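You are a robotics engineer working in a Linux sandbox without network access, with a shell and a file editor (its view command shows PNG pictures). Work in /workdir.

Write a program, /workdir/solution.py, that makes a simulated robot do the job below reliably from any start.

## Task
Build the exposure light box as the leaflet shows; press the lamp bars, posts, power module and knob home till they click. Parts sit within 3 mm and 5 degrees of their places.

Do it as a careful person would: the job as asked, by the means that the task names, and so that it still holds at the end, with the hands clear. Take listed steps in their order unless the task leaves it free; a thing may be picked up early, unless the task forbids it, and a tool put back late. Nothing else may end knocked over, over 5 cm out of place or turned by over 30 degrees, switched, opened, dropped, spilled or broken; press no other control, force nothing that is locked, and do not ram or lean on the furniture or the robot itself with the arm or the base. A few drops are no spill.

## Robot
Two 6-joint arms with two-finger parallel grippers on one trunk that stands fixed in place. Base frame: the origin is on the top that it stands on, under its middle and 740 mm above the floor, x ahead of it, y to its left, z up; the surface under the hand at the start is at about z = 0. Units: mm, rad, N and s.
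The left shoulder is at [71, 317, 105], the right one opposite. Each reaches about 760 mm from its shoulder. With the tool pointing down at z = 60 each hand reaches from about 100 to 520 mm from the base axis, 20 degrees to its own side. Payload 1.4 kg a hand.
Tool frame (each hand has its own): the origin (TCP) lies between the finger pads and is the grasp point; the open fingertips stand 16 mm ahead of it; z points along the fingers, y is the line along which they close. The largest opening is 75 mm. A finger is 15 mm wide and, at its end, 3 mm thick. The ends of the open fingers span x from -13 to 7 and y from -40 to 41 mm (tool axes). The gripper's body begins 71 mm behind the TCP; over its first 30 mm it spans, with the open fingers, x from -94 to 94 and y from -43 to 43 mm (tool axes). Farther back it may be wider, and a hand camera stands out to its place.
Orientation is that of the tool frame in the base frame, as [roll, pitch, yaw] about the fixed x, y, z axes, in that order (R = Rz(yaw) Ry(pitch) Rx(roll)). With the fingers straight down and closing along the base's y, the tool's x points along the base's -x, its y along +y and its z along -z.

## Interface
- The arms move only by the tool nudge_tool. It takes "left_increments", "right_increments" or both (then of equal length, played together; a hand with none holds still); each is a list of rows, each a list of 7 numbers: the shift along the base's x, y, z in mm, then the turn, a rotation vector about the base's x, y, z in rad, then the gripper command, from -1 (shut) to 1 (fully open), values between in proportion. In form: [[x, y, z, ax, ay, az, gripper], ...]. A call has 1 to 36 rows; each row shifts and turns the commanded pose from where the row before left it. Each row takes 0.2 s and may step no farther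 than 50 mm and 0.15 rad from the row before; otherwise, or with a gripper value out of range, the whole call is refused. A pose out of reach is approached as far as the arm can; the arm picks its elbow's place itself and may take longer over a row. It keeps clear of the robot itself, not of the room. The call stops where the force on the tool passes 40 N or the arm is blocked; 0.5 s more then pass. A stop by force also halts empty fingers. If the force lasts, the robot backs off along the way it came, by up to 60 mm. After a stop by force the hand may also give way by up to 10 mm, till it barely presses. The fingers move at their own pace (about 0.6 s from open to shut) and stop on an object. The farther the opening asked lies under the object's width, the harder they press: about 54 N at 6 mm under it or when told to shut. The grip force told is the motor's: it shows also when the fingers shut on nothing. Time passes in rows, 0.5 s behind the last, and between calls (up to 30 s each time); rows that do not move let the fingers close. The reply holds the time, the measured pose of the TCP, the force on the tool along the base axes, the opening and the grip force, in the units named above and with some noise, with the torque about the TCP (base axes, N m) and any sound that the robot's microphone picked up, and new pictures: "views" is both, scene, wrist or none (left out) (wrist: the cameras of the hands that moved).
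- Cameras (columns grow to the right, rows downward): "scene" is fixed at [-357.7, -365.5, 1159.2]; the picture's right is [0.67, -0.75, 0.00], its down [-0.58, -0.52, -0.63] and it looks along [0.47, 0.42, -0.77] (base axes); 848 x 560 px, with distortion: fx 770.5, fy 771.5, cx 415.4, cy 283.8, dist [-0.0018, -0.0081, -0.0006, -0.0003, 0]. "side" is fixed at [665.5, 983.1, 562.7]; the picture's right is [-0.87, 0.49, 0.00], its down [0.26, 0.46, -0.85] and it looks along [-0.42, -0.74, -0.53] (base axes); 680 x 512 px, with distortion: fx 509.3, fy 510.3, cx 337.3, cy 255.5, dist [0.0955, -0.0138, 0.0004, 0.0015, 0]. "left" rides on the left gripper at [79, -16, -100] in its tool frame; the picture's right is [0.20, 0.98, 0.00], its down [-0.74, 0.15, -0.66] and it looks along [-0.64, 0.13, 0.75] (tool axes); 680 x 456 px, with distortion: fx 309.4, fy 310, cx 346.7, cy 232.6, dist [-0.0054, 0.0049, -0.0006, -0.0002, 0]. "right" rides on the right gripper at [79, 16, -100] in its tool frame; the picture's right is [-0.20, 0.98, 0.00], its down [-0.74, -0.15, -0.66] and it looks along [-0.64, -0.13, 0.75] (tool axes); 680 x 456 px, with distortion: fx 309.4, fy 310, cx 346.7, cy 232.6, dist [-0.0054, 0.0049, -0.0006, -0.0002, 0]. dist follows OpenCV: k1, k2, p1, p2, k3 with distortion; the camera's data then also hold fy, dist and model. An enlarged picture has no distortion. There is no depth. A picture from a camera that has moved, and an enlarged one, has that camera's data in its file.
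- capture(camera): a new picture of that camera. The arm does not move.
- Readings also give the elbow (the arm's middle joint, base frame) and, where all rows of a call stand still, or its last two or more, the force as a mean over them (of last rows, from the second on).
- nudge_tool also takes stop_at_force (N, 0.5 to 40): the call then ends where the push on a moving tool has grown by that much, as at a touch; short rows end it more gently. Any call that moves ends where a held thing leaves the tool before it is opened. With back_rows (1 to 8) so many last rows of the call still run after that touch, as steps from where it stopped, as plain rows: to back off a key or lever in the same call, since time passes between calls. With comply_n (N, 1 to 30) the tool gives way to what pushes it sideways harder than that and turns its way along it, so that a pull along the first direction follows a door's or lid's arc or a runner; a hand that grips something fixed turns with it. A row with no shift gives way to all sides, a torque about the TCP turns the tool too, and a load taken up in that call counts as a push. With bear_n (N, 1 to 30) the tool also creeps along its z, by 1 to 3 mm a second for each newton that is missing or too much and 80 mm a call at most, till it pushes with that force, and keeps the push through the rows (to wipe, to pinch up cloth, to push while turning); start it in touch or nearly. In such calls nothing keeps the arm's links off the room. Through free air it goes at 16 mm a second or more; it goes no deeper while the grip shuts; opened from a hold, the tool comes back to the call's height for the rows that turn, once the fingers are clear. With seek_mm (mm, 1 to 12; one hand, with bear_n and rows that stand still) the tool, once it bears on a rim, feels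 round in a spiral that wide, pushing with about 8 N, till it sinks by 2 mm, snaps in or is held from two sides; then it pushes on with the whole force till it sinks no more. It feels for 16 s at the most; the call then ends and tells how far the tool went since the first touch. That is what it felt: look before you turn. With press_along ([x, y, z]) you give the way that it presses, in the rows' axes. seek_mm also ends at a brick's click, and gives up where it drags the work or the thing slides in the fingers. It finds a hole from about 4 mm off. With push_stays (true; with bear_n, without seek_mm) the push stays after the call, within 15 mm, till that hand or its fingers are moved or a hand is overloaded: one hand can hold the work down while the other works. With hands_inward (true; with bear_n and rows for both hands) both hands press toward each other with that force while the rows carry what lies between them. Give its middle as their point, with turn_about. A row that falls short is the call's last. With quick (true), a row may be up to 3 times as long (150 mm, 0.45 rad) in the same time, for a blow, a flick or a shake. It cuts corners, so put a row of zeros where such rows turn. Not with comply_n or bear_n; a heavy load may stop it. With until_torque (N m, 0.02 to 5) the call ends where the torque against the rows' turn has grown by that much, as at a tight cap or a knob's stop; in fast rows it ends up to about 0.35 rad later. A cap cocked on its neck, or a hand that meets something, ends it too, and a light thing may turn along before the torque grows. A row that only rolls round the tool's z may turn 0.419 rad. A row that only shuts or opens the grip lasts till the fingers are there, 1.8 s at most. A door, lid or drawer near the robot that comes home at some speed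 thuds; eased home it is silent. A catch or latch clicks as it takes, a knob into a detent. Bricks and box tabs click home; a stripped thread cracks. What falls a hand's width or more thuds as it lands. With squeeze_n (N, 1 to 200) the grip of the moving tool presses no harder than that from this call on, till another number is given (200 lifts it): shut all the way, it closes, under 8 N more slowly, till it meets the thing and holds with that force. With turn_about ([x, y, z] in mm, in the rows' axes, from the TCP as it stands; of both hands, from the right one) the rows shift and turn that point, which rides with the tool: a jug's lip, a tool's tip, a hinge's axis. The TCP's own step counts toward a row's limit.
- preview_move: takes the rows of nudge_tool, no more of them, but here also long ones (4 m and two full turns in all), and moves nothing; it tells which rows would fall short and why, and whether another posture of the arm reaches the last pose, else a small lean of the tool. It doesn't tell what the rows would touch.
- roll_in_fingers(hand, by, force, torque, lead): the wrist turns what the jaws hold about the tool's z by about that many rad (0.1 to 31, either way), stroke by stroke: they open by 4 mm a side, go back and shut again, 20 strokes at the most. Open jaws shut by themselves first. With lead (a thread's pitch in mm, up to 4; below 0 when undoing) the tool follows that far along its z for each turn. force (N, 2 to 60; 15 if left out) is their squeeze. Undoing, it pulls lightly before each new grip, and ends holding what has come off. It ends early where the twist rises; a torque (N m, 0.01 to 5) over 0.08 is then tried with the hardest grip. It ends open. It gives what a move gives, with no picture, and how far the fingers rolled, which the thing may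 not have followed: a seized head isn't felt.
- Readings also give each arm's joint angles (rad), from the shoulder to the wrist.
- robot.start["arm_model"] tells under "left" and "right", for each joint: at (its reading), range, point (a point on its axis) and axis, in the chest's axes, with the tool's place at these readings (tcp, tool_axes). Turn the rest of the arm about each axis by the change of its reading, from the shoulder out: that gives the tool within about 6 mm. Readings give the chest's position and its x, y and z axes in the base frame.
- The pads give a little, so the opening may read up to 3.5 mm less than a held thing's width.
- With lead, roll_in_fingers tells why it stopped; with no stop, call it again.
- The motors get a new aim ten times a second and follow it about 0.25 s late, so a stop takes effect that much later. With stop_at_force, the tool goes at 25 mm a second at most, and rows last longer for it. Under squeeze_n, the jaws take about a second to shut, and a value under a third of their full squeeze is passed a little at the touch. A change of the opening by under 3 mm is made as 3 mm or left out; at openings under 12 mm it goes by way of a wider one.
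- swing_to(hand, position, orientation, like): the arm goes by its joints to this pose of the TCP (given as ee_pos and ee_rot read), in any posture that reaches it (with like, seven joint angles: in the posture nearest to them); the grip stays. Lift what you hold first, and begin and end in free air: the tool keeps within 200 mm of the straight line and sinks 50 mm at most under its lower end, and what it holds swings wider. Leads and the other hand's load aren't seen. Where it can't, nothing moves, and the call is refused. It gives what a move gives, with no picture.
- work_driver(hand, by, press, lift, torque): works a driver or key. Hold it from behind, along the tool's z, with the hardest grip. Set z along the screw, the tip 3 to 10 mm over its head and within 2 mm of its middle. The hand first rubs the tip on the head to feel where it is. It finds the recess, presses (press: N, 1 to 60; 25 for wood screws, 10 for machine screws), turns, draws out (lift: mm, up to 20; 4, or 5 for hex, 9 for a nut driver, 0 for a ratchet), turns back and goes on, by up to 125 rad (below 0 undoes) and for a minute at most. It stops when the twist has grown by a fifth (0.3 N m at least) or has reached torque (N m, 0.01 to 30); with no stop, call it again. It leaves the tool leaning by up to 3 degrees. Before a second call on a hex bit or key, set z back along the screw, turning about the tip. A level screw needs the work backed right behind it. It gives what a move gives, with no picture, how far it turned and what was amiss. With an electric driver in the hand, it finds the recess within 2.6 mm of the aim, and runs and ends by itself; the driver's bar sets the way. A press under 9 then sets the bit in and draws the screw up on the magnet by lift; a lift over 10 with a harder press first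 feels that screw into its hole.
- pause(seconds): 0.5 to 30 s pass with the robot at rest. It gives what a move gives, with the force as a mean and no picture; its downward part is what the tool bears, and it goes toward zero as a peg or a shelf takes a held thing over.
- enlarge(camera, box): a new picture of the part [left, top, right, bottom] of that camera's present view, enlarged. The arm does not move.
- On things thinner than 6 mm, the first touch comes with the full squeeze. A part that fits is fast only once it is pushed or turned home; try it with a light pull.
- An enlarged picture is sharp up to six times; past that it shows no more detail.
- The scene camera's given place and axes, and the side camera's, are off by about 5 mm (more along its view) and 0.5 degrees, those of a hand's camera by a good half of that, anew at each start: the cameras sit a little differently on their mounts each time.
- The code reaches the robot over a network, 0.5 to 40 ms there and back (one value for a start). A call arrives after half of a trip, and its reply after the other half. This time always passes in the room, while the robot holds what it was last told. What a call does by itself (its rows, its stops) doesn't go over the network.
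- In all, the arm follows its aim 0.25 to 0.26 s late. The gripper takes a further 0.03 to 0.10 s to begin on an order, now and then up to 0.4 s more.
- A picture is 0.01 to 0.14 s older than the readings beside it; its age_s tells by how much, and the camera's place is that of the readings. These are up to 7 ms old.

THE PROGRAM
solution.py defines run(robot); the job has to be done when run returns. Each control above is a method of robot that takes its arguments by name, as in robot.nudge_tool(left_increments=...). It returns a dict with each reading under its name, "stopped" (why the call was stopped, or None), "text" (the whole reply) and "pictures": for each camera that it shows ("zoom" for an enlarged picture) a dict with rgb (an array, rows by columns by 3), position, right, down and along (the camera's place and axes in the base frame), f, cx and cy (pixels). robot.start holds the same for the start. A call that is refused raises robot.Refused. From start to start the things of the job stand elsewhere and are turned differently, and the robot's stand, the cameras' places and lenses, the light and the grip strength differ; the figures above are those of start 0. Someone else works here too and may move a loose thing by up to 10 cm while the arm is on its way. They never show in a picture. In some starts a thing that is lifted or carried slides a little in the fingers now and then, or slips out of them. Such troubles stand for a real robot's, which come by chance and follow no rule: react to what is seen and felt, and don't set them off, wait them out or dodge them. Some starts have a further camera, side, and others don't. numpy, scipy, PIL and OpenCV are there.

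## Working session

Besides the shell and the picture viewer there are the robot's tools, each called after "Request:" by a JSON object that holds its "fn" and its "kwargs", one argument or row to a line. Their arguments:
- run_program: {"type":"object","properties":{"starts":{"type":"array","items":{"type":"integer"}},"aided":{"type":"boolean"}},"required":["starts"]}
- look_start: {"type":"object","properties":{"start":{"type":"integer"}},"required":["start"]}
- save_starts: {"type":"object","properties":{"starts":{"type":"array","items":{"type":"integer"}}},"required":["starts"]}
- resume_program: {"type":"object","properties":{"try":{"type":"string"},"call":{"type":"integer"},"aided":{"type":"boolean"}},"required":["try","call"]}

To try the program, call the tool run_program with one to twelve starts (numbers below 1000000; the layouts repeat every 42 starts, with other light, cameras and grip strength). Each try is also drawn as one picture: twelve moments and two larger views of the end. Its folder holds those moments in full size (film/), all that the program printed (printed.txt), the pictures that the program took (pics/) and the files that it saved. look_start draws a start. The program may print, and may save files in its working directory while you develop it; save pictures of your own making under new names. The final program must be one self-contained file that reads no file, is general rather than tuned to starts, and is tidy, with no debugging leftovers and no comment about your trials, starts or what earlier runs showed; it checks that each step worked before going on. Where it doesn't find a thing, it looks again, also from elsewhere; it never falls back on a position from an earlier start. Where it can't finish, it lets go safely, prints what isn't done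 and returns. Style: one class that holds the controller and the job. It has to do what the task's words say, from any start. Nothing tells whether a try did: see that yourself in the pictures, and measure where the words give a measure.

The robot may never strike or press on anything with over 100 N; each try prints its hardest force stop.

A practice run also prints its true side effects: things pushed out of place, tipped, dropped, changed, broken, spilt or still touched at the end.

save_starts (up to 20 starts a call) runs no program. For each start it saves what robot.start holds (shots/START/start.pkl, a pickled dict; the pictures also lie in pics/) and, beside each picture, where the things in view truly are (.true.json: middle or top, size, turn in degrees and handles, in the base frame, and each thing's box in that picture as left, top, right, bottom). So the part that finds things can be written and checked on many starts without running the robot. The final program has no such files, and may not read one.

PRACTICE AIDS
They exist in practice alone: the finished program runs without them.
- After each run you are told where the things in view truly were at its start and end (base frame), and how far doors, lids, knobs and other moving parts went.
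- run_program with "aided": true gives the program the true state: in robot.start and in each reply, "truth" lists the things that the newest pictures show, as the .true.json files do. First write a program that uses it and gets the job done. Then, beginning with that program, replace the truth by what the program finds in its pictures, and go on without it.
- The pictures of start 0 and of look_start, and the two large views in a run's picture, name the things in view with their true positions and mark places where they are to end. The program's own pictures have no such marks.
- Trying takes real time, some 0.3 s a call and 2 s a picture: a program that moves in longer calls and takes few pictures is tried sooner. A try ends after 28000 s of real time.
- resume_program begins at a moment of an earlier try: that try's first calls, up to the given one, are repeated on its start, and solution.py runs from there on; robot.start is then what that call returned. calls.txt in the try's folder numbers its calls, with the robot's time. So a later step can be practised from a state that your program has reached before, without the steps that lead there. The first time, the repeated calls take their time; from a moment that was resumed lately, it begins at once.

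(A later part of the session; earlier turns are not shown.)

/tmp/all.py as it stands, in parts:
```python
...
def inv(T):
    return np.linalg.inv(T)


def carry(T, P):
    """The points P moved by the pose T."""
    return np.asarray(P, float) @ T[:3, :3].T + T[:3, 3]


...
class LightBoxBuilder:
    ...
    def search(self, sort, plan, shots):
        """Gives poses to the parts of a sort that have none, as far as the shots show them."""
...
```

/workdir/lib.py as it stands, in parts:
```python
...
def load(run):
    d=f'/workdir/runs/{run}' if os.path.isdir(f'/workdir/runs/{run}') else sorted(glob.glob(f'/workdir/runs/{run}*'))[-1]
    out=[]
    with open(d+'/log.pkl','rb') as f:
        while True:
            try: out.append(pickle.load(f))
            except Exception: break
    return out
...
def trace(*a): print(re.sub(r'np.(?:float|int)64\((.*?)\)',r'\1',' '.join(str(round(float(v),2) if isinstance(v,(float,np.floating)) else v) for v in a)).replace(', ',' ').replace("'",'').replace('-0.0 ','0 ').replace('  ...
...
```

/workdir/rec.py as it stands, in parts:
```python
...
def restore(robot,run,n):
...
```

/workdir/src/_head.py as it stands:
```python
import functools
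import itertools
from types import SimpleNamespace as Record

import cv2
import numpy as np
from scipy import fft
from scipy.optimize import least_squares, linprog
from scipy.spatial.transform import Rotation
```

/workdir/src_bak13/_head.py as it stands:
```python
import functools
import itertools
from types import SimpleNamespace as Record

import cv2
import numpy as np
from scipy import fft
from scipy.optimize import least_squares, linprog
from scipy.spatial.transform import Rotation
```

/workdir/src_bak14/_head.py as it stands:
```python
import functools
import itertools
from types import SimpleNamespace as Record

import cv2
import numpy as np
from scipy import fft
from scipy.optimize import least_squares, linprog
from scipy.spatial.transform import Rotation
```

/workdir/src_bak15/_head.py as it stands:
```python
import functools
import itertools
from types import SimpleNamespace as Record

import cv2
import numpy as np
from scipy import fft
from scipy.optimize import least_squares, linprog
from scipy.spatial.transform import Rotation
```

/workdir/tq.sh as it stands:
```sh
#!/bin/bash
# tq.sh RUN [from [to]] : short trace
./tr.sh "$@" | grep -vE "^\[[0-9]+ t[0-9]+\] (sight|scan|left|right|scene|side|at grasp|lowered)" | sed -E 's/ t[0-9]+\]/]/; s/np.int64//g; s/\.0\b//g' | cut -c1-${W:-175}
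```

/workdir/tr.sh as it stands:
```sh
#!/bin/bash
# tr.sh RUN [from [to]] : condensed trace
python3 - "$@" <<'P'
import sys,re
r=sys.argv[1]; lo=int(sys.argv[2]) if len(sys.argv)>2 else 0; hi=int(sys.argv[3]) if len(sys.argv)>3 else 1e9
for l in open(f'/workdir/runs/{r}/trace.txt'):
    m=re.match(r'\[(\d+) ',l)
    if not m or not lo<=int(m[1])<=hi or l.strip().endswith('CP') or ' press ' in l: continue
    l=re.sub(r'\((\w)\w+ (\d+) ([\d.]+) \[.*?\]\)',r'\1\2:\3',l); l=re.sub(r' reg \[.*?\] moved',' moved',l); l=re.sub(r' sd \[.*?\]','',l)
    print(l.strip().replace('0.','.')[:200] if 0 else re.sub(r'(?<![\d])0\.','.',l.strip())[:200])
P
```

```bash
cd /workdir && cat > t93.py <<'E'
# true place of the first seated bar over time (shows when the plate moved)
import pickle,sys
for d in sys.argv[1:]:
    f=open(d+'/log.pkl','rb'); k=None; h=[]
    while True:
        try: n,name,kw,r,dt=pickle.load(f)
        except Exception: break
        if not isinstance(r,dict): continue
        bars=[t for t in r.get('truth') or [] if t['name']=='lamp bar']
        if k is None and 'snap' in str(r.get('heard','')): k=min(bars,key=lambda t:abs(t['centre'][2]-36))['centre']; h.append((n,*k))
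        if k:
            for t in bars:
                d_=[abs(a-b) for a,b in zip(t['centre'],k)]
                if max(d_[:2])<15 and max(d_)>=2 and d_[2]<15: k=t['centre']; h.append((n,*k))
    print(d,[tuple(int(v) for v in x) for x in h])
E
python3 t93.py runs/050_* runs/042_*; W=200 ./tq.sh 050_start181 80 186
```

```text
runs/050_start180 [(96, 543, 252, 36), (104, 543, 252, 38), (105, 543, 252, 42), (106, 543, 253, 45), (107, 543, 254, 48), (108, 547, 255, 57)]
runs/050_start181 [(169, 544, -232, 36), (171, 544, -232, 38), (190, 544, -232, 36), (244, 543, -232, 38), (245, 543, -232, 41), (246, 543, -232, 44), (247, 546, -231, 49), (248, 548, -231, 36), (479, 547, -230, 39), (481, 546, -231, 36)]
runs/050_start182 [(112, 508, 150, 36), (121, 509, 148, 39), (122, 510, 147, 42), (123, 512, 146, 46), (124, 512, 146, 55), (604, 519, 145, 41), (605, 521, 146, 43), (606, 517, 145, 36)]
runs/050_start183 [(101, 515, 336, 36), (109, 515, 336, 38), (110, 515, 336, 40), (112, 517, 336, 47), (113, 522, 336, 54), (651, 526, 337, 40), (652, 525, 336, 36)]
runs/050_start184 [(109, 474, 244, 36), (118, 473, 245, 40), (120, 475, 244, 45), (121, 478, 244, 50), (122, 480, 244, 36), (484, 481, 245, 39), (486, 480, 244, 36)]
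runs/050_start185 [(105, 515, 348, 36), (113, 515, 349, 38), (114, 515, 349, 40), (115, 515, 349, 42), (116, 517, 349, 49), (117, 520, 349, 55)]
runs/042_start162 [(118, 529, 221, 36)]
runs/042_start165 [(101, 521, -235, 36)]
runs/042_start168 [(147, 544, 185, 36)]
runs/042_start170 [(115, 526, -163, 36)]
runs/042_start78 [(126, 529, 221, 36)]
runs/042_start85 [(327, 521, 239, 36)]
[83] hold 15 [.81 .81 .81] .86 [s231:.87 s108:.69 r88:.82] moved [.6 .7 -.6 0 -.2 -.2] true ([-.1 -.1 .6] .1 5)
[83] plan lamp bar 2.6 [(right [ 54 33] 20 2.6 1.4)]
[90] hold 15 [.74 .74 .74] .87 [s183:.69 l198:.68 r97:.84 s62:.93] moved [1.3 1.4 1.1 -.3 -.1 ] true ([.1 -.1 -.1] .1 2)
[97] hold 15 [.77 .77 .77] .88 [s181:.73 l192:.7 r94:.9 s59:.88] moved [.5 -.6 -.4 0 -.1 -] true ([-.3 -.1 -.1] -.4 2)
[99] land 0 [-.3 .4 -1.2 .4 .1 ] .98 [ .3 -.4  2.2]
[102] land 1 [-.2 -.2 -1.1 .5 .1 .1] .98 [ 1.4 -.4  2.2]
[105] land 2 [.1 .7 -1.4 .4 .1 .2] 1.3 [ 2.5 -.4  1.8]
[108] land 3 [.5 .7 -1.8 .2 -.2 .1] 1.51 [3.2 .7 3.5]
[116] hold 15 [.77 .77 .77] .88 [s182:.71 l194:.7 r94:.94 s60:.91] moved [.2 -.2 0 -.1 0 .1] true ([-.3 .2 -] -.1 2)
[118] land 4 [.1 .8 -1.4 .6 .1 .1] 1.15 [ .7 -.2  1.3]
[121] land 5 [.2 1.2 -1.5 .6 -.1 .1] 1.25 [2.  .4 2.9]
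[124] land 6 [.3 .4 -1.6 .7 -.3 -.1] 1.1 [ .5 -.3  2.4]
[127] land 7 [.4 1.2 -1.7 .6 0 .1] 1.54 [1.7 .4 2.5]
[135] hold 15 [.77 .77 .77] .88 [s180:.72 l194:.71 r93:.94 s60:.92] moved [0 0 -.1 -.1 .1 -] true ([.5 .3 .1] -.5 2)
[137] land 8 [.7 .3 -1.7 .5 -.2 .2] 1.35 [4.1 1.5 3.9]
[140] land 9 [.6 -.3 -2 .4 -.1 .1] 1.87 [-4.8 -2.3  .3]
[141] MISHAP RuntimeError(the lamp bar does not go into its seat)
[146] box scene 159.8 [-.1 -.2 0  0 -]
[146] box side 147.66 [-.1 0  0 0 -]
[146] plan lamp bar 3.03 [(right [ 54 33] 20 2.3 )]
[153] hold 15 [.79 .79 .79] .87 [l203:.82 s180:.68 r93:.84 s60:.92] moved [-.3 .2 .6 0 -.1 ] true ([.3 .1 .3] -.1 2)
[160] hold 15 [.78 .78 .78] .87 [l206:.75 s183:.72 r96:.92 s63:.89] moved [.3 .2 -.4 0 0 -.1] true ([-.4 .5 .6] -.2 0)
[162] land 0 [-.5 .3 -3.7 .3 -.3 ] 3.28 [-2.8 -.8  .5]
[179] SEATED lamp bar False [-.2 .4 1.5 .2 0 .5]
[185] poke right 2.14 [-.24 54.34 53.54] [ -.  -. -11.] [-1.6 1.1 3.3 0 0 .1] 10.25
```

```bash
cd /workdir && grep -E "^\[(18[3-9]|19[0-9]|2[0-6][0-9]) " runs/050_start180/trace.txt | sed -E 's/\[\((side|left|right|scene) [0-9].*reg/reg/' | cut -c1-270 | head -40
```

```text
[183 t329]   press 8.0 [-0.9 -1.0 -1.1 -0.4 0.2 0.2] [-2.   0.5  6.6] 1
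[184 t330]   press 12.0 [-0.7 -1.2 -1.6 -0.5 0.3 0.1] [-0.8 -1.6 11.3] 1
[185 t332]   press 16.0 [-0.1 -2.3 -2.8 -1.0 0.2 0.1] [-1.7  0.5 15.2] 2
[188 t337] CP
[188 t337] plan lamp bar 2.94 [(left [541.0 -129.0 -0.0] 30 4.3 [0 0 0]) (left [0.0 -18.0 33.0] 30 2.4 0.0)]
[188 t337] travel: no clear way for the left arm
[193 t349] inspect lamp bar [45 -25 -27 21] 0.63 0.67 [(left 250 0.22 [-0.6 1.3 0.0]) (scene 224 0.96 [0.4 0 0.3]) (side 174 0.79 [-0.1 -0.2 -0.2])] moved [0.2 0.5 0.2 0.2 0.3 0.0] true ([0.5 0.1 -0.1] 0 0)
[193 t349] CP
[193 t349] plan lamp bar 2.97 [(left [541.0 -128.0 -0.0] 30 3.9 [0 0 0]) (left [0.0 -18.0 33.0] 30 2.4 0.0)]
[201 t358] sight 0.6 0.8 reg [(scene [0.0 0 0.0] 0) (side [0 0 -0.0] -1) (left [0.0 0 0.0] 0)] moved [0 -0.1 0.1 0.2 0.3 -0.1] sd [0.9 0.8 0.8 0.2 0.3 0.1] true ([0.5 0 0.0] 0 0)
[203 t362] at grasp [0.66 0.89 2.99]
[205 t365] shut 15.1 [-0.2 0.4 2.9 0.4 -0.3 0.2]
[211 t369] hold 15.1 [0.84 0.69 0.56] 0.79 reg [(scene [0.0 0 0.0] 0) (side [0.0 0 0.0] 0) (left [0.0 0 0.0] 0)] moved [-3.6 3.4 -2.2 -0.5 0.2 0.1] sd [1.0 0.8 0.9 0.2 0.2 0.1] true ([2.0 -0.7 0.9] 0.5 1)
[211 t369] CP
[211 t369] plan lamp bar 0.76 [(left [0.0 -18.0 33.0] 30 4.6 0.0)]
[218 t384] hold 15.1 [0.9] 0.7 reg [(scene [-0.9 6.5 1.2] 132) (side [-3.6 7.4 0.5] 208) (left [-4.9 -0.9 1.2] 207) (right [-2.1 8.1 0.3] 130)] moved [3.9 4.6 3.9 0 0.5 -1.0] sd [0.2 0.1 0.1 0.2 0.1 0.1] true ([3.2 -7.1 -0.3] -1.4 1)
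[225 t388] hold 15.1 [0.91] 0.72 reg [(scene [-0.1 6.3 1.8] 119) (side [-3.5 7.4 0.5] 186) (left [-4.6 -1.0 0.8] 193) (right [-1.5 8.8 0.1] 116)] moved [-0.3 0 0.4 0.1 0 0.0] sd [0.2 0.1 0.1 0.2 0.1 0.1] true ([2.6 -7.3 0.0] -1.0 0)
[227 t393] land 0 [-1.5 -0.3 -0.1 0 0.3 -0.2] -0.19 [ 1.  -1.4  5.8]
[230 t398] land 1 [0.2 0.6 -0.4 0.6 0.2 -0.0] 0.13 [-0.2 -0.9  4.5]
[233 t403] land 2 [1.0 -0.1 -0.5 0.4 0 -0.3] 0.39 [ 0.8 -0.9  5.6]
[236 t408] land 3 [1.0 0.6 -0.3 0.1 0.1 0.1] 0.18 [ 0.9 -1.7  7.1]
[244 t414] hold 14.9 [0.91] 0.71 reg [(scene [-0.1 6.3 1.8] 119) (side [-3.5 7.4 0.4] 185) (left [-4.5 -1.2 0.6] 195) (right [-1.6 8.8 0.0] 114)] moved [-0.1 0.3 0.2 -0.1 0 0.0] sd [0.2 0.1 0.1 0.2 0.1 0.1] true ([3.0 -7.0 -0.4] -1.4 0)
[246 t418] land 4 [0.8 0.8 -0.2 0.6 0.3 -0.1] -0.19 [-0.1 -0.6  5.1]
[249 t423] land 5 [-1.2 1.7 -0.2 0.1 0.4 -0.1] -0.34 [ 2.5 -1.6  6.3]
[252 t428] land 6 [-0.9 1.0 -0.1 0.6 0.4 0.1] -0.4 [ 0.4 -1.5  6.5]
[255 t433] land 7 [-0.5 -0.3 -0.5 0.2 0.1 -0.1] 0.39 [ 1.6 -1.9  6.9]
[263 t438] hold 14.9 [0.9] 0.72 reg [(scene [-0.1 6.3 1.9] 120) (side [-3.6 7.4 0.5] 189) (left [-4.8 -0.9 0.8] 194) (right [-1.6 8.8 0.0] 113)] moved [0.3 -0.3 -0.1 -0.1 0 -0.1] sd [0.2 0.1 0.1 0.2 0.1 0.1] true ([3.1 -7.6 0.3] -1.4 0)
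[265 t443] land 8 [0.3 0.4 -0.5 -0.1 0.1 -0.2] 0.4 [ 1.3 -2.   6.3]
[268 t448] land 9 [0.4 0.2 -0.3 0.2 0.2 -0.1] 0 [ 0.1 -1.9  5.7]
[269 t450] MISHAP RuntimeError(the lamp bar does not go into its seat)
```

```bash
cd /workdir && grep -n "^PAD\|^TIP\|PAD, TIP\|TIP, PAD" src/*.py; sed -n 183,270p src/c_kit.py; grep -n "^HAND\b\|^HAND \|def hand_balls\|def finger" -A16 src/*.py | head -70
```

```text
src/a_geom.py:77:PAD, TIP = EZ * 11, EZ * 16


def grasps_on(hull, rests, box, axis, spots, weight=0.0, lean=np.pi, penalty=0.0, step=10):
    """Ways to pinch a box of a part across one axis, with the pads' ends at the given spots, leant step by step."""
    box, close = np.array(box), np.eye(3)[axis]
    pad = np.array([(x, 0, z) for z in np.arange(-9, 16, 2.0) for x in np.arange(-20.5, FINGER_FRONT, 2.0)
                    if x > np.interp(z, FINGER_Z, FINGER_BACK)])
    body, hand = HAND[HAND[:, 2] < -50], HAND[:, :3] + np.outer(HAND[:, 4], EY) * box[3 + axis]
    found = []
    for spot, angle, side in itertools.product(spots, np.radians(np.arange(step - 180, 181, step)), (1, -1)):
        z = rot(close * angle) @ (-EZ if axis < 2 else EY)
        R = np.array([np.cross(close * side, z), close * side, z]).T
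        G = pose(np.array(spot) - R @ PAD, R)
        touch = carry(G, pad)[box_distance(carry(G, pad), box) < 0]
        above = max((carry(rest @ G, hand)[:, 2] - HAND[:, 3]).min() for rest in rests)
        if abs(angle) > lean or len(touch) < (14 if axis < 2 else 6) or above < -6:
            continue
        if min((box_distance(carry(G, body[:, :3]), b) - body[:, 3]).min() for b in hull) > 3:
            lever = touch.mean(0) - box[:3]
            cost = 25 / len(touch) + 0.7 * angle ** 2 * (axis < 2) + weight * np.hypot(*lever[:2]) + penalty
            found.append(np.r_[G.ravel(), 2 * box[3 + axis], cost])
    return found


def kind(name, form, hull, seats, entry, grasps, clicks=True, bite=2.2, turns=2, rests=(1, 2, 3), tilts=(), skew=1.0,
         stands=True, floats=False, heavy=False):
    """A sort of part.

    entry: how far it goes into its seat; bite: how much of that shows that it fits; turns: its symmetry;
    rests: the quarter rolls in which it can also lie; tilts: by how many degrees it may lean toward the robot
    on entering; skew: by how much shutting fingers can turn it; stands: whether it may be set down bare;
    floats: whether its seat leaves it much play; heavy: whether only a square grip in line with its middle lifts it.
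    """
    hull = np.array(hull)
    points = skin(hull)
    rests = [pose(-EZ * (points @ R[2]).min(), R) for R in about(0, np.array((0, *rests)) * np.pi / 2)]
    turns = np.array([flat(0, 0, 0, 2 * np.pi * k / turns) for k in range(turns)])
    lying = rests + [rest @ turns[len(turns) // 4] for rest in rests]
    g = np.array([row for how in grasps for row in grasps_on(hull, lying, *how)])
    return Record(name=name, form=form, seats=[flat(*s) for s in seats], entry=entry, bite=bite, clicks=clicks,
                  hull=hull, skin=points, middle=(points.min(0) + points.max(0)) / 2, sole=points[points[:, 2] < 1],
                  tilts=np.radians((0, *tilts)), skew=skew, stands=stands, floats=floats, heavy=heavy,
                  grasps=g[:, :16].reshape(-1, 4, 4), widths=g[:, 16], costs=g[:, 17], turns=turns, rests=rests)


def kit_kinds():
    """The parts in the leaflet's order."""
    bar, module, knob = solid(0, 0, 0, 16, 150, 16), solid(0, 0, 0, 24, 70, 28), solid(0, 0, 0, 20, 30, 30)
    post, glass, lid = solid(0, 0, 12, 72, 20, 20), glass_shape(), lid_shape()
    spots = lambda *values: list(itertools.product(*map(np.atleast_1d, values)))

    def wall(name, length, colour, seats):
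        body, xs = solid(0, 0, 0, 59, length, 4), np.linspace(-1, 1, 7) * (length / 2 - 28)
        rims = spots(xs[::2], 0, 8) + spots((8 - length / 2, length / 2 - 8), 0, (12, 47))
        return kind(name, bevelled(length, 4, 59, colour, step=2.5, trim=0.6), [body], seats, 60,
                    [(body, 1, spots(xs, 0, (41, 51)), 0.006, 1.45), (body, 1, rims, 0.006, np.pi, 4),
                     (body, 2, spots(xs[1:-1], (-7, -5.2, -3.6, 3.6, 5.2, 7), 29.5), 0.03, np.pi, 4)],
                    clicks=False, bite=4, tilts=(2, 4, 7, 10, 13, 16, 20), stands=False)

    return [
        kind('lamp bar', bar_shape(), [bar], spots(0, SLOTS, PLATE_TOP - 5), 5,
             [(bar, 1, spots((-44, -22, 0, 22, 44), 0, (11.5, 13, 14.5)), 0.02),
              (bar, 1, spots((-60, -30, 0, 30, 60), 0, (3, 12)), 0.03, np.pi, 0.5),
              (bar, 1, spots((-60, -65, -70), 0, 14.5), 0.03, 1.0, 1.5, 2.5),
              (bar, 2, spots((-60, -30, 0, 30, 60), (-5, 5), 8), 0.03, np.pi, 1)], tilts=(2, 4, 5.5)),
        kind('power module', module_shape(), [module], [(*POCKET, PLATE_TOP - 7)], 7,
             [(module, 1, spots((-12, 0, 12), 0, (10, 14, 17)), 0.03),
              (module, 1, spots((-26, 26), 0, (8, 16)), 0.03, np.pi, 1),
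              (module, 2, spots((-26, 0, 26), (-7, 7), 12), 0.03, np.pi, 1)]),
        kind('timer knob', knob_shape(), [solid(0, 0, 0, 20, 29, 29)], [(*SHAFT, PLATE_TOP + 1)], 12,
             [(knob, 1, spots(0, 0, (9, 11.5)))], turns=24, skew=0),
        kind('corner post', post_shape(), [post, solid(0, 0, 0, 12, 10, 10), solid(0, 0, 72, 81, 6, 6)],
             [(x, y, PLATE_TOP - 12) for x, y in CORNERS], 12,
             [(post, 1, spots(0, 0, (40, 50, 60))), (post, 1, spots(0, 0, 22), 0, np.pi, 2)],
             turns=4, rests=(1, 3), tilts=(2,)),
        wall('long wall', 200, 'black', spots(0, (80, -80), PLATE_TOP)),
        wall('short wall', 150, 'orange', spots((-105, 105), 0, PLATE_TOP, np.pi / 2)),
        kind('glass top', glass, [*glass.boxes, solid(0, 0, 0, 6, 192, 142)], [(0, 0, POST_TOP)], 9,
             [(glass.boxes[0], 1, spots((-76, -40, 0, 40, 76), -80.5, (12.5, 14, 15.5)), 0.08, 1.3),
              (glass.boxes[2], 0, spots(-105.5, (-52, -26, 0, 26, 52), (12.5, 14, 15.5)), 0.08, 1.3, 0.4)],
             clicks=False, bite=5, rests=(), skew=0, floats=True, heavy=True),
        kind('pressure lid', lid, lid.boxes, [(0, 0, POST_TOP + 6)], 10,
             [(lid.boxes[1], 1, spots((-18, 0, 18), 0, (25, 28)), 0.03, 1.3),
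              (lid.boxes[1], 0, spots(0, 0, (24, 27)), 0.03, 1.3, 0.8)],
             clicks=False, bite=5, rests=(), tilts=(2, 4, 7), floats=True),
    ]


src/c_kit.py:114:def hand_balls():
src/c_kit.py-115-    """The gripper as balls in tool axes: x, y, z, radius, and how each moves with half of the opening."""
src/c_kit.py-116-    balls = []
src/c_kit.py-117-    for z in (14.5, 10, 4, -4, -14, -26, -40, -54):
src/c_kit.py-118-        back, r = np.interp(z, FINGER_Z, FINGER_BACK), np.interp(z, FINGER_Z, FINGER_THICK) / 2
src/c_kit.py-119-        for x, side in itertools.product(np.linspace(back + r, FINGER_FRONT - r, 3 if z > -20 else 4), (-1, 1)):
src/c_kit.py-120-            balls.append((x, side * r, z, r, side))
src/c_kit.py-121-    balls += [(x, y, -76, 14, 0) for x in (-83, -57, -31, -5) for y in (-32, 0, 32)]
src/c_kit.py-122-    balls += [(-44, 0, z, 32, 0) for z in (-108, -138, -168)] + [(-82, 0, -100, 17, 0)]
src/c_kit.py-123-    return np.array(balls + [(x, 0, -117, 15, 0) for x in (10, 35, 60)] + [(88, y, -110, 17, 0) for y in (-17, 17)])
src/c_kit.py-124-
src/c_kit.py-125-
src/c_kit.py:126:HAND = hand_balls()
src/c_kit.py-127-HAND_CORE = np.flatnonzero(HAND[:, 3] > 6).tolist() + [0, 1, 4, 5]
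src/c_kit.py-128-ARM_BALLS = ([(0, (0, 0, 30), 50), (1, (0, 0, 0), 52)] + [(1, (0, 0, z), 40) for z in (60, 110, 160, 210)]
src/c_kit.py-129-             + [(2, (0, 0, 0), 56), (2, (45, 0, 45), 88)] + [(2, (x, 0, 56), 42) for x in (145, 195, 245)]
src/c_kit.py-130-             + [(3, (35, 0, 45), 36), (3, (72, 0, 68), 42)])
src/c_kit.py-131-
src/c_kit.py-132-
src/c_kit.py-133-def hand_at(T, opening):
src/c_kit.py-134-    """Middles of the gripper's balls, for tool poses T (..., 4, 4) and openings."""
src/c_kit.py-135-    local = HAND[:, :3] + np.multiply.outer(opening / 2, np.outer(HAND[:, 4], EY))
src/c_kit.py-136-    return local @ np.swapaxes(T[..., :3, :3], -1, -2) + T[..., None, :3, 3]
src/c_kit.py-137-
src/c_kit.py-138-
src/c_kit.py-139-def robot_balls(hand, q, opening):
src/c_kit.py-140-    """Middles and radii of the balls that cover an arm (first those of the gripper), and the tool's pose."""
src/c_kit.py-141-    places, turns, T = chain(hand, q)
src/c_kit.py-142-    arm = np.stack([places[..., j, :] + turns[..., j, :, :] @ np.array(at, float) for j, at, _ in ARM_BALLS], -2)
--
src/c_kit.py:153:def finger_boxes(opening):
src/c_kit.py-154-    """The fingers as stacks of boxes in tool axes."""
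src/c_kit.py-155-    z = np.array([16, 11, 5, -2, -10, -20, -32, -45, -62])
src/c_kit.py-156-    back, thick = (np.interp((z[1:] + z[:-1]) / 2 - 1, FINGER_Z, v) for v in (FINGER_BACK, FINGER_THICK))
src/c_kit.py-157-    return np.array([solid((b + FINGER_FRONT) / 2, side * (opening + t + 0.6) / 2, low, high + 0.6,
src/c_kit.py-158-                           FINGER_FRONT - b + 2, t + 1)
src/c_kit.py-159-                     for side in (-1, 1) for b, t, low, high in zip(back, thick, z[1:], z)])
src/c_kit.py-160-
src/c_kit.py-161-
src/c_kit.py-162-def opening_for(width, twist=(0, 0, 0)):
src/c_kit.py-163-    """The opening that clears a part's width, when the fingers meet it askew by a twist."""
src/c_kit.py-164-    skew = np.linalg.norm(twist, axis=-1)
src/c_kit.py-165-    return np.minimum(width / np.cos(skew) + 22 * np.tan(skew) + PLAY, FULL_OPEN)
src/c_kit.py-166-
src/c_kit.py-167-
src/c_kit.py-168-def tools_at(T, grasps, twist):
src/c_kit.py-169-    """Tool poses of grasps on a part at pose T, rolled and turned about their pads by a twist."""
--
src/m_class.py:142:    def fingers(self, arm, opening, rows=3, **how):
src/m_class.py-143-        arm.grip = float(np.clip(2 * opening / FULL_OPEN - 1, -1, 1))
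src/m_class.py-144-        self.send(arm, [arm.aim] * rows, **how)
src/m_class.py-145-
src/m_class.py-146-    # ------------------------------------------------------------ keeping clear
src/m_class.py-147-
src/m_class.py-148-    def bodies(self, *without):
src/m_class.py-149-        """All that stands about, as (pose, boxes)."""
src/m_class.py-150-        lying = [(p.pose, p.kind.hull) for p in self.parts if p.pose is not None and not any(p is w for w in without)]
src/m_class.py-151-        return [*self.fixtures, (np.eye(4), np.array([PLATE])), (self.stand, MAST), *lying]
src/m_class.py-152-
src/m_class.py-153-    def balls(self, arm, q=None, opening=None):
src/m_class.py-154-        middles, radii, T = robot_balls(arm.name, self.joints(arm) if q is None else q,
src/m_class.py-155-                                        arm.opening if opening is None else opening)
src/m_class.py-156-        return carry(arm.stand, middles), radii, arm.stand @ T
src/m_class.py-157-
src/m_class.py-158-    def clearance(self, arm, q, opening, bodies, load=None, alone=False):
```

```bash
cd /workdir && cat > t94.py <<'E'
from lib import *
import gzip,pickle
rows=[]
for f in sorted(glob.glob('runs/03[5-7]*/trace.txt')+glob.glob('runs/0[45]*/trace.txt')):
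    run=f.split('/')[1]; cp=None; cur=None
    for l in open(f):
        n=int(re.match(r'\[(-?\d+)',l)[1]) if l.startswith('[') and re.match(r'\[(-?\d+) t',l) else None
        if l.strip().endswith('CP'): cp=n
        m=re.search(r'plan lamp bar \S+ \[\((\w+) \[0.0 (\S+) 33.0\] (\d+) (\S+) (\S+)\)\]',l)
        if ' plan ' in l: cur=None
        if m: cur=[run,cp,m[1],m[2],m[3],m[4],[],[]]; rows.append(cur)
        m=re.search(r'land (\d+) \[(.*?)\] (\S+)',l)
        if m and cur: cur[6].append(float(m[3]))
        m=re.search(r'press (\S+)',l)
        if m and cur: cur[7].append(m[1])
        if 'SEATED' in l and cur: cur.append(l.split()[5]); cur=None
out=[]
for r in rows:
    if not r[6]: continue
    b=restore(None,r[0],r[1]); a=b.arms[r[2]]
    tips=np.array([(x,y*9.5,16) for x in (-7,6) for y in (-1,1)])
    h=[carry(inv(H),tips)[:,2].min() for H in (inv(a.grasp),a.hold,a.lie)]
    out.append((h[2],r[0],r[1],r[2],r[3],r[4],np.round(h,1).tolist(),r[6][:3],len(r[6]),r[7][-1:] ,r[8:]))
pickle.dump(out,open('t94.pkl','wb'))
for o in sorted(out)[:45]: print(*o[1:])
print(len(out), np.percentile([o[0] for o in out],[5,25,50,75,95]))
print([ (round(o[0],1),o[-1]) for o in sorted(out)[45:] if o[-1]!=['True']])
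E
python3 t94.py
```

```text
050_start184 259 left -54.0 40 [6.8, 6.8, 3.1] [1.22, 1.33, 0.81] 10 [] []
036_start85 263 left -54.0 40 [6.8, 6.0, 3.4] [3.85] 1 ['36.0'] ['False']
050_start180 409 left -54.0 50 [6.7, 7.5, 3.9] [2.02, 1.97, 1.79] 10 [] []
035_start149 84 left 54.0 20 [7.7, 6.1, 4.3] [-0.31, 3.31] 2 ['36.0'] ['False']
050_start180 211 left -18.0 30 [7.2, 9.3, 4.4] [-0.19, 0.13, 0.39] 10 [] []
037_start84 240 right -54.0 50 [6.7, 5.4, 4.5] [0.51, 2.97] 2 ['20.92'] ['False']
035_start149 241 right -54.0 30 [7.2, 5.7, 4.7] [2.66] 1 ['36.0'] ['False']
042_start168 268 right -54.0 50 [6.7, 6.1, 5.1] [1.19, 3.1] 2 ['20.82'] ['False']
036_start84 253 right -54.0 50 [6.7, 6.6, 5.3] [2.6] 1 ['20.85'] ['False']
037_start138 185 left -18.0 30 [7.2, 7.8, 5.3] [3.57] 1 ['12.0'] ['True']
035_start171 255 left -54.0 30 [7.2, 7.3, 5.4] [3.51] 1 ['16.0'] ['True']
036_start109 80 left 54.0 30 [6.7, 6.2, 5.4] [1.17, 1.28, -0.36] 5 ['24.96'] ['False']
050_start181 146 right 54.0 20 [7.4, 7.4, 5.4] [3.28] 1 ['28.0'] ['False']
037_start138 79 left 54.0 20 [7.4, 6.1, 5.4] [2.7] 1 ['20.0'] ['True']
050_start182 268 right -54.0 40 [6.8, 7.1, 5.5] [2.67] 1 ['29.84'] ['False']
035_start149 148 left 18.0 20 [7.7, 5.7, 5.7] [3.8] 1 ['24.0'] ['True']
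042_start85 308 left 54.0 30 [6.7, 6.5, 5.7] [3.12] 1 ['12.0'] ['True']
042_start170 87 right 54.0 30 [6.7, 6.0, 5.7] [2.99] 1 ['20.0'] ['True']
035_start155 236 left -54.0 40 [6.8, 5.9, 5.9] [3.27] 1 ['16.0'] ['True']
050_start181 334 right -54.0 41 [6.8, 8.8, 6.0] [3.9] 1 ['16.0'] ['True']
035_start131 160 left 18.0 30 [7.2, 6.1, 6.1] [3.61] 1 ['12.0'] ['True']
042_start168 220 left -18.0 0 [8.0, 6.6, 6.1] [3.69] 1 ['16.0'] ['True']
037_start126 250 right -54.0 50 [6.7, 7.8, 6.1] [2.71] 1 ['8.0'] ['True']
036_start85 213 left -18.0 0 [8.0, 7.7, 6.2] [3.21] 1 ['16.0'] ['True']
037_start151 77 left 54.0 30 [6.7, 6.1, 6.2] [2.6] 1 ['24.0'] ['True']
035_start131 116 left 54.0 30 [7.2, 7.0, 6.2] [2.77] 1 ['24.0'] ['True']
037_start138 136 left 18.0 10 [8.5, 7.0, 6.2] [3.37] 1 ['16.0'] ['True']
050_start182 206 right -18.0 40 [6.8, 7.2, 6.3] [0.55, 1.12, 2.48] 3 ['12.0'] ['True']
035_start152 264 left -54.0 20 [7.7, 7.1, 6.4] [3.22] 1 ['20.0'] ['True']
050_start180 140 left 18.0 10 [8.5, 6.1, 6.5] [2.0, 2.2] 2 ['36.0'] ['False']
036_start84 145 left 18.0 0 [8.0, 7.4, 6.6] [3.18] 1 ['16.0'] ['True']
036_start95 77 left 54.0 30 [6.7, 7.4, 6.6] [3.1] 1 ['16.0'] ['True']
037_start138 236 left -54.0 50 [6.7, 6.9, 6.6] [3.62] 1 ['29.42'] ['False']
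042_start168 171 left 18.0 0 [8.0, 7.4, 6.7] [3.23] 1 ['16.0'] ['True']
037_start84 193 left -18.0 0 [8.0, 7.0, 6.7] [3.4] 1 ['16.0'] ['True']
036_start111 270 left -54.0 0 [8.0, 7.2, 6.7] [3.69] 1 ['16.0'] ['True']
050_start183 80 left 54.0 0 [8.0, 7.2, 6.7] [3.33] 1 ['20.0'] ['True']
042_start170 323 left -54.0 50 [6.7, 7.6, 6.7] [3.28] 1 ['16.0'] ['True']
036_start109 228 left -18.0 0 [8.0, 7.1, 6.8] [3.75] 1 ['20.0'] ['True']
037_start151 190 left -18.0 0 [8.0, 7.4, 6.8] [3.2] 1 ['12.0'] ['True']
041_start123 139 right 18.0 0 [8.0, 8.1, 6.8] [3.3] 1 ['20.0'] ['True']
042_start162 139 left 18.0 1 [8.0, 6.7, 6.8] [3.68] 1 ['20.0'] ['True']
041_start120 163 left 54.0 23 [7.4, 8.9, 6.8] [2.77] 1 ['28.25'] ['False']
035_start155 134 left 18.0 0 [8.0, 7.6, 6.9] [3.76] 1 ['24.0'] ['True']
037_start151 138 left 18.0 20 [7.4, 8.0, 6.9] [3.47] 1 ['16.0'] ['True']
145 [5.13 6.68 7.48 8.29 9.47]
[(np.float64(6.9), []), (np.float64(7.0), ['False']), (np.float64(7.0), ['False']), (np.float64(7.6), ['False']), (np.float64(7.8), ['False']), (np.float64(7.8), []), (np.float64(8.0), []), (np.float64(8.3), []), (np.float64(8.4), ['False']), (np.float64(9.4), ['False']), (np.float64(10.7), ['False']), (np.float64(10.8), [])]
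```

```bash
cd /workdir; n=$(grep -m1 "plan timer" runs/050_start185/trace.txt | sed -E 's/^\[([0-9]+).*/\1/'); awk -v n=$n '{split($1,a,"["); if (a[2]+0>=n && a[2]+0<n+130) print}' runs/050_start185/trace.txt | grep -v " CP$" | cut -c1-330 | head -50
```

```text
[470 t766] sight 0.98 0.82 [(right 223 0.98 [-0.2 0.1 -0.0]) (side 192 0.98 [0.1 0 -0.0]) (left 211 0.96 [0.0 0 -0.1])] reg [(scene [0.6 7.1 2.1] 219) (side [-4.8 7.2 2.1] 175) (left [0.2 2.6 -0.5] 68) (right [0.2 8.0 -0.3] 26)] moved [-0.2 0.1 0.2 0.1 0 -0.3] sd [0.2 0.1 0.1 0.2 0.1 0.1] true ([1.2 -8.5 0.2] 0 0)
[470 t766] SEATED power module True [-0.2 0.1 0.2 0.1 0 -0.3]
[470 t766] plan timer knob 1.34 [(left [150.0 -293.0 -0.0] 1 6.1 [0 0 0]) (left [70.0 -120.0 46.0] 0 7.3 0.0)]
[474 t772] inspect timer knob [26 -12 -16 -17 -17 -6] 0.89 0.94 [(side 62 0.93 [0.1 1.1 0.1]) (left 59 0.86 [0.3 -5.0 -0.6])] moved [0.4 -1.1 -0.2 -0.7 0.1 0.1] true ([0.8 -1.1 -0.3] -6.9 0)
[474 t772] plan timer knob 1.35 [(left [150.0 -294.0 -0.0] 1 5.9 [0 0 0]) (left [70.0 -120.0 46.0] 0 7.3 0.0)]
[482 t787] sight 0.45 0.88 [(side 46 0.87 [-0.1 0.4 -0.3]) (left 79 0.22 [1.4 -0.1 0.5])] reg [(scene [0.0 0 0.0] 0) (side [0.0 0 0.0] 0) (left [0.0 0 0.0] 0)] moved [1.0 1.0 -0.2 0.1 -0.5 -0.0] sd [1.5 1.0 1.0 0.8 0.5 1.7] true ([1.7 0 -0.5] -6.9 0)
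[482 t787] MISHAP RuntimeError(the timer knob is not where it was)
[488 t793] box scene 112.32 [-1.4 8.9 0 0 0 0.2]
[488 t793] box side 306.53 [-0.8 8.9 0 0.0 0 0.2]
[488 t793] plan timer knob 1.35 [(left [150.0 -303.0 -0.0] 1 5.9 [0 0 0]) (left [70.0 -120.0 46.0] 0 7.3 0.0)]
[492 t801] inspect timer knob [25 -12 -14 -18 -17 -2] 0.88 0.93 [(side 62 0.92 [0.0 1.5 0.1]) (left 59 0.85 [0.1 -5.5 -0.4])] moved [0.1 -0.4 -0.1 -0.1 0.1 0.1] true ([0.6 -10.9 -0.4] -7.0 0)
[492 t801] plan timer knob 1.36 [(left [150.0 -304.0 -0.0] 1 5.8 [0 0 0]) (left [70.0 -120.0 46.0] 0 7.3 0.0)]
[500 t809] sight 0.54 0.93 [(side 60 0.84 [0.2 1.1 0.2]) (left 67 0.28 [-2.3 -3.2 -0.1])] reg [(scene [-0.3 -0.4 -0.1] 8) (side [0.0 0 0.0] 0) (left [0.0 0 0.0] 0)] moved [-1.3 0.4 0.3 0.2 -0.2 -0.0] sd [1.4 1.0 0.9 0.6 0.6 1.7] true ([-0.7 -10.6 -0.0] -7.0 0)
[500 t809] MISHAP RuntimeError(the timer knob is not where it was)
[506 t815] box scene 118.26 [-0.4 -0.1 0 0 0 -0.1]
[506 t815] box side 300.82 [-0.2 0 0 0 0 -0.0]
[506 t815] plan timer knob 1.53 [(left [150.0 -304.0 -0.0] 11 4.0 [0 0 0]) (left [70.0 -120.0 46.0] 10 6.2 0.0)]
[510 t825] inspect timer knob [7 -16 -13 -19 -14 -1] 0.6 0.84 [(side 62 0.95 [0.2 0.2 0.1]) (left 63 0.28 [-0.9 1.0 -0.0])] moved [-0.3 1.4 0.1 0.3 -0.2 -0.0] true ([0.3 -9.6 -0.3] -7.0 0)
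[510 t825] plan timer knob 1.51 [(left [150.0 -302.0 -0.0] 11 4.3 [0 0 0]) (left [70.0 -120.0 46.0] 10 6.2 0.0)]
[517 t833] sight 0.4 0.85 [(side 46 0.69 [0.0 0.3 -0.2]) (left 75 0.23 [1.3 -1.1 0.4])] reg [(side [0.0 0 0.0] 0) (left [0.0 0 0.0] 0)] moved [1.0 0 -0.1 -0.2 0.5 0.0] sd [1.5 1.0 1.0 0.8 0.7 1.7] true ([1.4 -9.6 -0.4] -7.0 0)
[517 t833] MISHAP RuntimeError(the timer knob is not where it was)
[523 t839] box scene 202.11 [-0.5 -0.1 0 0.0 0 -0.0]
[523 t839] box side 308.44 [-0.1 -0.1 0 0 0 0.0]
[523 t839] plan timer knob 1.63 [(left [150.0 -302.0 -0.0] 9 3.0 [0 0 0]) (left [70.0 -120.0 46.0] 10 6.2 0.0)]
[527 t850] inspect timer knob [6 -14 -15 -17 -16 -4] 0.61 0.84 [(side 46 0.94 [0.0 -0.1 -0.2]) (left 55 0.34 [1.1 0.7 0.2])] moved [1.0 0.4 -0.2 0.3 -0.2 -0.0] true ([1.3 -9.2 -0.4] -7.0 0)
[527 t850] plan timer knob 1.6 [(left [151.0 -302.0 -0.0] 10 3.2 [0 0 0]) (left [70.0 -120.0 46.0] 10 6.2 0.0)]
[535 t858] sight 0.61 0.88 [(side 55 0.93 [0.1 0.5 0.0]) (left 56 0.3 [-0.7 -2.6 -0.1])] reg [(scene [-0.3 -0.4 -0.1] 11) (side [0.0 0 0.0] 0) (left [0.0 0 0.0] 0)] moved [-0.4 -0.6 0 0.2 0.3 0.0] sd [1.4 1.0 1.0 0.7 0.5 1.7] true ([0.9 -9.9 -0.4] -7.0 0)
[537 t861] at grasp [-0.21 -0.09  0.92]
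[538 t863] shut 28.9 [-1.7 -3.1 0.8 0.2 0.1 0.3]
[544 t868] hold 28.9 [0.64 0.65 0.65] 0.85 [(left 68 0.82 [0.4 0.2 1.0]) (side 28 0.27 [-0.1 -0.1 -0.3])] reg [(scene [-0.3 -0.5 -0.1] 27) (side [0.0 0 0.0] 0) (left [0.0 0 0.0] 0)] moved [2.8 -1.4 -4.3 -1.3 -2.6 -0.0] sd [2.1 1.5 1.3 0.6 0.6 0.9] true ([0.6 -18.1 -4.5] 7.2 1)
[544 t868] plan timer knob 0.41 [(left [70.0 -120.0 46.0] 7 10.9 0.0)]
[551 t874] hold 28.9 [0.71 0.71 0.72] 0.99 [(right 72 0.74 [0 0 0.1]) (left 68 0.75 [0.1 -0.1 -0.1]) (side 50 0.66 [0 0 -0.0])] reg [(scene [-0.1 -0.8 0.5] 152) (side [-1.4 -0.7 0.7] 210) (left [0.3 -7.7 -2.6] 112) (right [-0.3 0.9 -0.9] 75)] moved [0.0 8.6 5.1 -0.4 1.8 0.2] sd [0.2 0.2 0.2 0.3 0.4 0.8] true ([0.4 -8.0 -0.4] -7.
[558 t879] hold 28.9 [0.73 0.73 0.73] 0.98 [(right 74 0.78 [0 0 -0.0]) (left 65 0.73 [0.0 -0.1 -0.1]) (side 50 0.69 [0.0 0 -0.0])] reg [(scene [-0.1 -0.8 0.5] 195) (side [-1.9 -0.8 0.8] 235) (left [1.1 -7.7 -2.5] 98) (right [-0.7 1.0 -1.2] 76)] moved [-0.7 0 -0.1 0.1 0 -0.1] sd [0.2 0.1 0.2 0.3 0.4 0.8] true ([0.6 -8.6 0.5] 7.0 
[560 t884] land 0 [-0.3 -0.1 -6.0 -0.1 -0.2 0.1] 5.91 [0.  0.7 0.8]
[561 t886] lowered [-0.5 -0.1 0.8 0.1 -0.1 0.1] [1.3 0.1 3.3] 28.9
[562 t887]   press 8.0 [-1.0 -0.6 -1.2 -0.2 0.3 -0.1] [0.  0.1 8.3] 5
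[563 t889]   press 12.0 [-0.6 -0.6 -1.6 -0.2 0.4 -0.1] [ 0.2 -0.1 12.7] 5
[564 t890]   press 16.0 [-0.7 -0.3 -2.0 -0.1 0.5 0.0] [-0.2  0.4 15.4] 5
[565 t892]   press 20.0 [-1.1 -1.1 -3.3 -0.1 0.6 -0.2] [-2.  -0.3 17.7] 6
[567 t895] PULL 3 [ 0.9 -0.4 -1.4] 6
[568 t896] PULL 5 [-0.1  0.8 -2.7] 6
[569 t897] PULL 7 [-0.1  0.5 -6.3] 6
[570 t898] PULL 9 [ 0.9 -0.7 -8.8] 6
[571 t899] PULL 11 [-0.3  0.8 -8.3] 6
[572 t900] PULL 13 [  1.    0.4 -10.6] 6
[573 t902] PULL 15 [  0.6   0.7 -13.2] 6
[574 t903] PULL 17 [  1.1   0.2 -12.7] 6
[575 t904] PULL 19 [  2.1   1.2 -14.2] 6
[576 t905] PULL 21 [  2.3   1.8 -14.7] 6
[577 t906] PULL 23 [  3.    1.7 -14.8] 6
```

```bash
cd /workdir && grep -E "MISHAP|SEATED|lay aside|poke" runs/050_start182/trace.txt | cut -c1-110; n=$(grep -m1 "MISHAP" runs/050_start182/trace.txt | sed -E 's/^\[([0-9]+).*/\1/'); W=190 ./tq.sh 050_start182 $((n-25)) $((n+60))
```

```text
[134 t252] SEATED lamp bar True [0.2 0.4 0.4 0.4 0 -0.1]
[183 t316] SEATED lamp bar True [0 0.2 0.1 0.6 0 0.1]
[249 t395] SEATED lamp bar True [0 0.2 0.1 0.3 0 -0.4]
[302 t460] SEATED lamp bar False [-0.3 0.4 1.2 0.8 0 -0.2]
[309 t479] poke left 1.83 [ -0.28 -54.    53.21] [ -0.  -0. -11.] [-0.3 0 2.8 0.2 0.3 -0.4] 3.26
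[392 t614] SEATED power module True [-0.3 0 0.3 -0.2 0 -0.1]
[615 t1115] SEATED timer knob True [-0.1 0.4 -0.3 0.4 0.2 -0.1]
[661 t1177] SEATED corner post True [0.2 0.4 1.1 0.2 -0.3 -0.1]
[708 t1248] SEATED corner post True [-0.4 0.1 -0.3 -0.1 0.1 0.9]
[759 t1318] SEATED corner post True [0.3 0.2 -0.6 0.4 -0.3 0.4]
[811 t1381] SEATED corner post True [-0.6 0.3 -0.3 -0.1 0.1 0.4]
[930 t1592] SEATED long wall False [0.0 -0.1 -0.3 -0.3 0 0.0]
[951 t1617] MISHAP RuntimeError(the long wall is not made out in the fingers)
[988 t1660] SEATED long wall False [0 -0.3 -0.1 -0.1 0.1 -0.1]
[1049 t1727] SEATED short wall False [-0.4 -0.1 -0.1 -0.1 -0.1 0.1]
[1055 t1741] poke left 2.6 [-105.   80.  110.] [ -0.  -0. -11.] [-1.3 1.9 7.0 1.4 0.2 0.1] 14.78
[1126 t1822] SEATED short wall False [0 0 0.1 0 0 0.2]
[1189 t1885] SEATED glass top False [-0.2 0.7 0.6 0.1 -0.1 0.0]
[1249 t1956] SEATED pressure lid False [1.0 -0.2 -1.0 0.1 0 -0.3]
[930] SEATED long wall False [ -.1 -.3 -.3 0 ]
[930] plan long wall 1.4 [(left [-293 -153 8] 20 9.2 [0 0 0]) (left [ -80 93] 20 25.6 )]
[934] inspect long wall [51] .68 .72 [s223:.89 s149:.2 l134:.88] moved [.3 -.5 3 .3 -.3 -.4] true ([-2.4 -8.6 -.9] -.3 0)
[934] plan long wall 1.4 [(left [-292 -153 11] 20 8.8 [0 0 0]) (left [ -80 93] 20 25.6 )]
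[945] shut 3.2 [-1.2 2.1 1 .5 .1 -.1]
[951] hold 3.2 [.47 .54 .48] .91 [s303:.27 s292:.73 l88:.82] moved [7 2.3 3.3 .4 0 -.2] true ([4.1 -4.1 4.7] .4 0)
[951] MISHAP RuntimeError(the long wall is not made out in the fingers)
[955] box scene 85.43 [4 9.5 0 0 0 -.3]
[955] box side 235.21 [3.8 9.9 0 0 0 -.3]
[955] plan long wall .7 [(left [ -80 93] 20 25.6 )]
[962] hold 3.2 [.82 .82 .82] .8 [s239:.77 s245:.79 r140:.92 l92:.87] moved [-.7 7.9 .4 .6 0 -.1] true ([-3.6 -9.4 -.6] .4 1)
[969] hold 3.2 [.83 .83 .84] .82 [s241:.78 s253:.83 r150:.87 l98:.93] moved [1.4 -.4 -.1 0 -.1 -.3] true ([-3.5 -9.1 .2] .1 1)
[971] land 0 [-.3 .4 -8.5 0 -.1 -.3] 8.33 [ 1.  -.2 -1.1]
[976] hold 3.2 [.84 .84 .84] .68 [s242:.83 s215:.79 r139:.87 l98:.95] moved [-.6 -.1 .2 0 -.1 .2] true ([-3.1 -9.5 .2] .3 0)
[976]   seen [-.9 .3 -8.3 0 -.2 -.1] 8.01
[988] SEATED long wall False [0 -.3 -.1 -.1 .1 -.1]
[988] plan short wall 1.05 [(left [-293 -224 12] 20 17.2 [0 0 0]) (left [-105 0 93] 20 32.9 )]
[992] inspect short wall [50] .66 .9 [s232:.88 l184:.2 s136:.93] moved [-.4 -.4 .3 .1 .1 .1] true ([-4.1 -11.9 .7] -.2 0)
[992] plan short wall 1.05 [(left [-294 -224 12] 20 17.7 [0 0 0]) (left [-105 0 93] 20 32.9 )]
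[1003] shut 3.2 [.8 -3.7 -2.4 -1.1 -.2 -.2]
[1009] hold 3.2 [.79 .88] .99 [s235:.81 s150:.97 l108:.93] moved [-1.6 4.1 2.1 .2 .1 -] true ([-4.3 -13 1.7] .7 1)
[1009] plan short wall .4 [(left [-105 0 93] 20 32.1 )]
```

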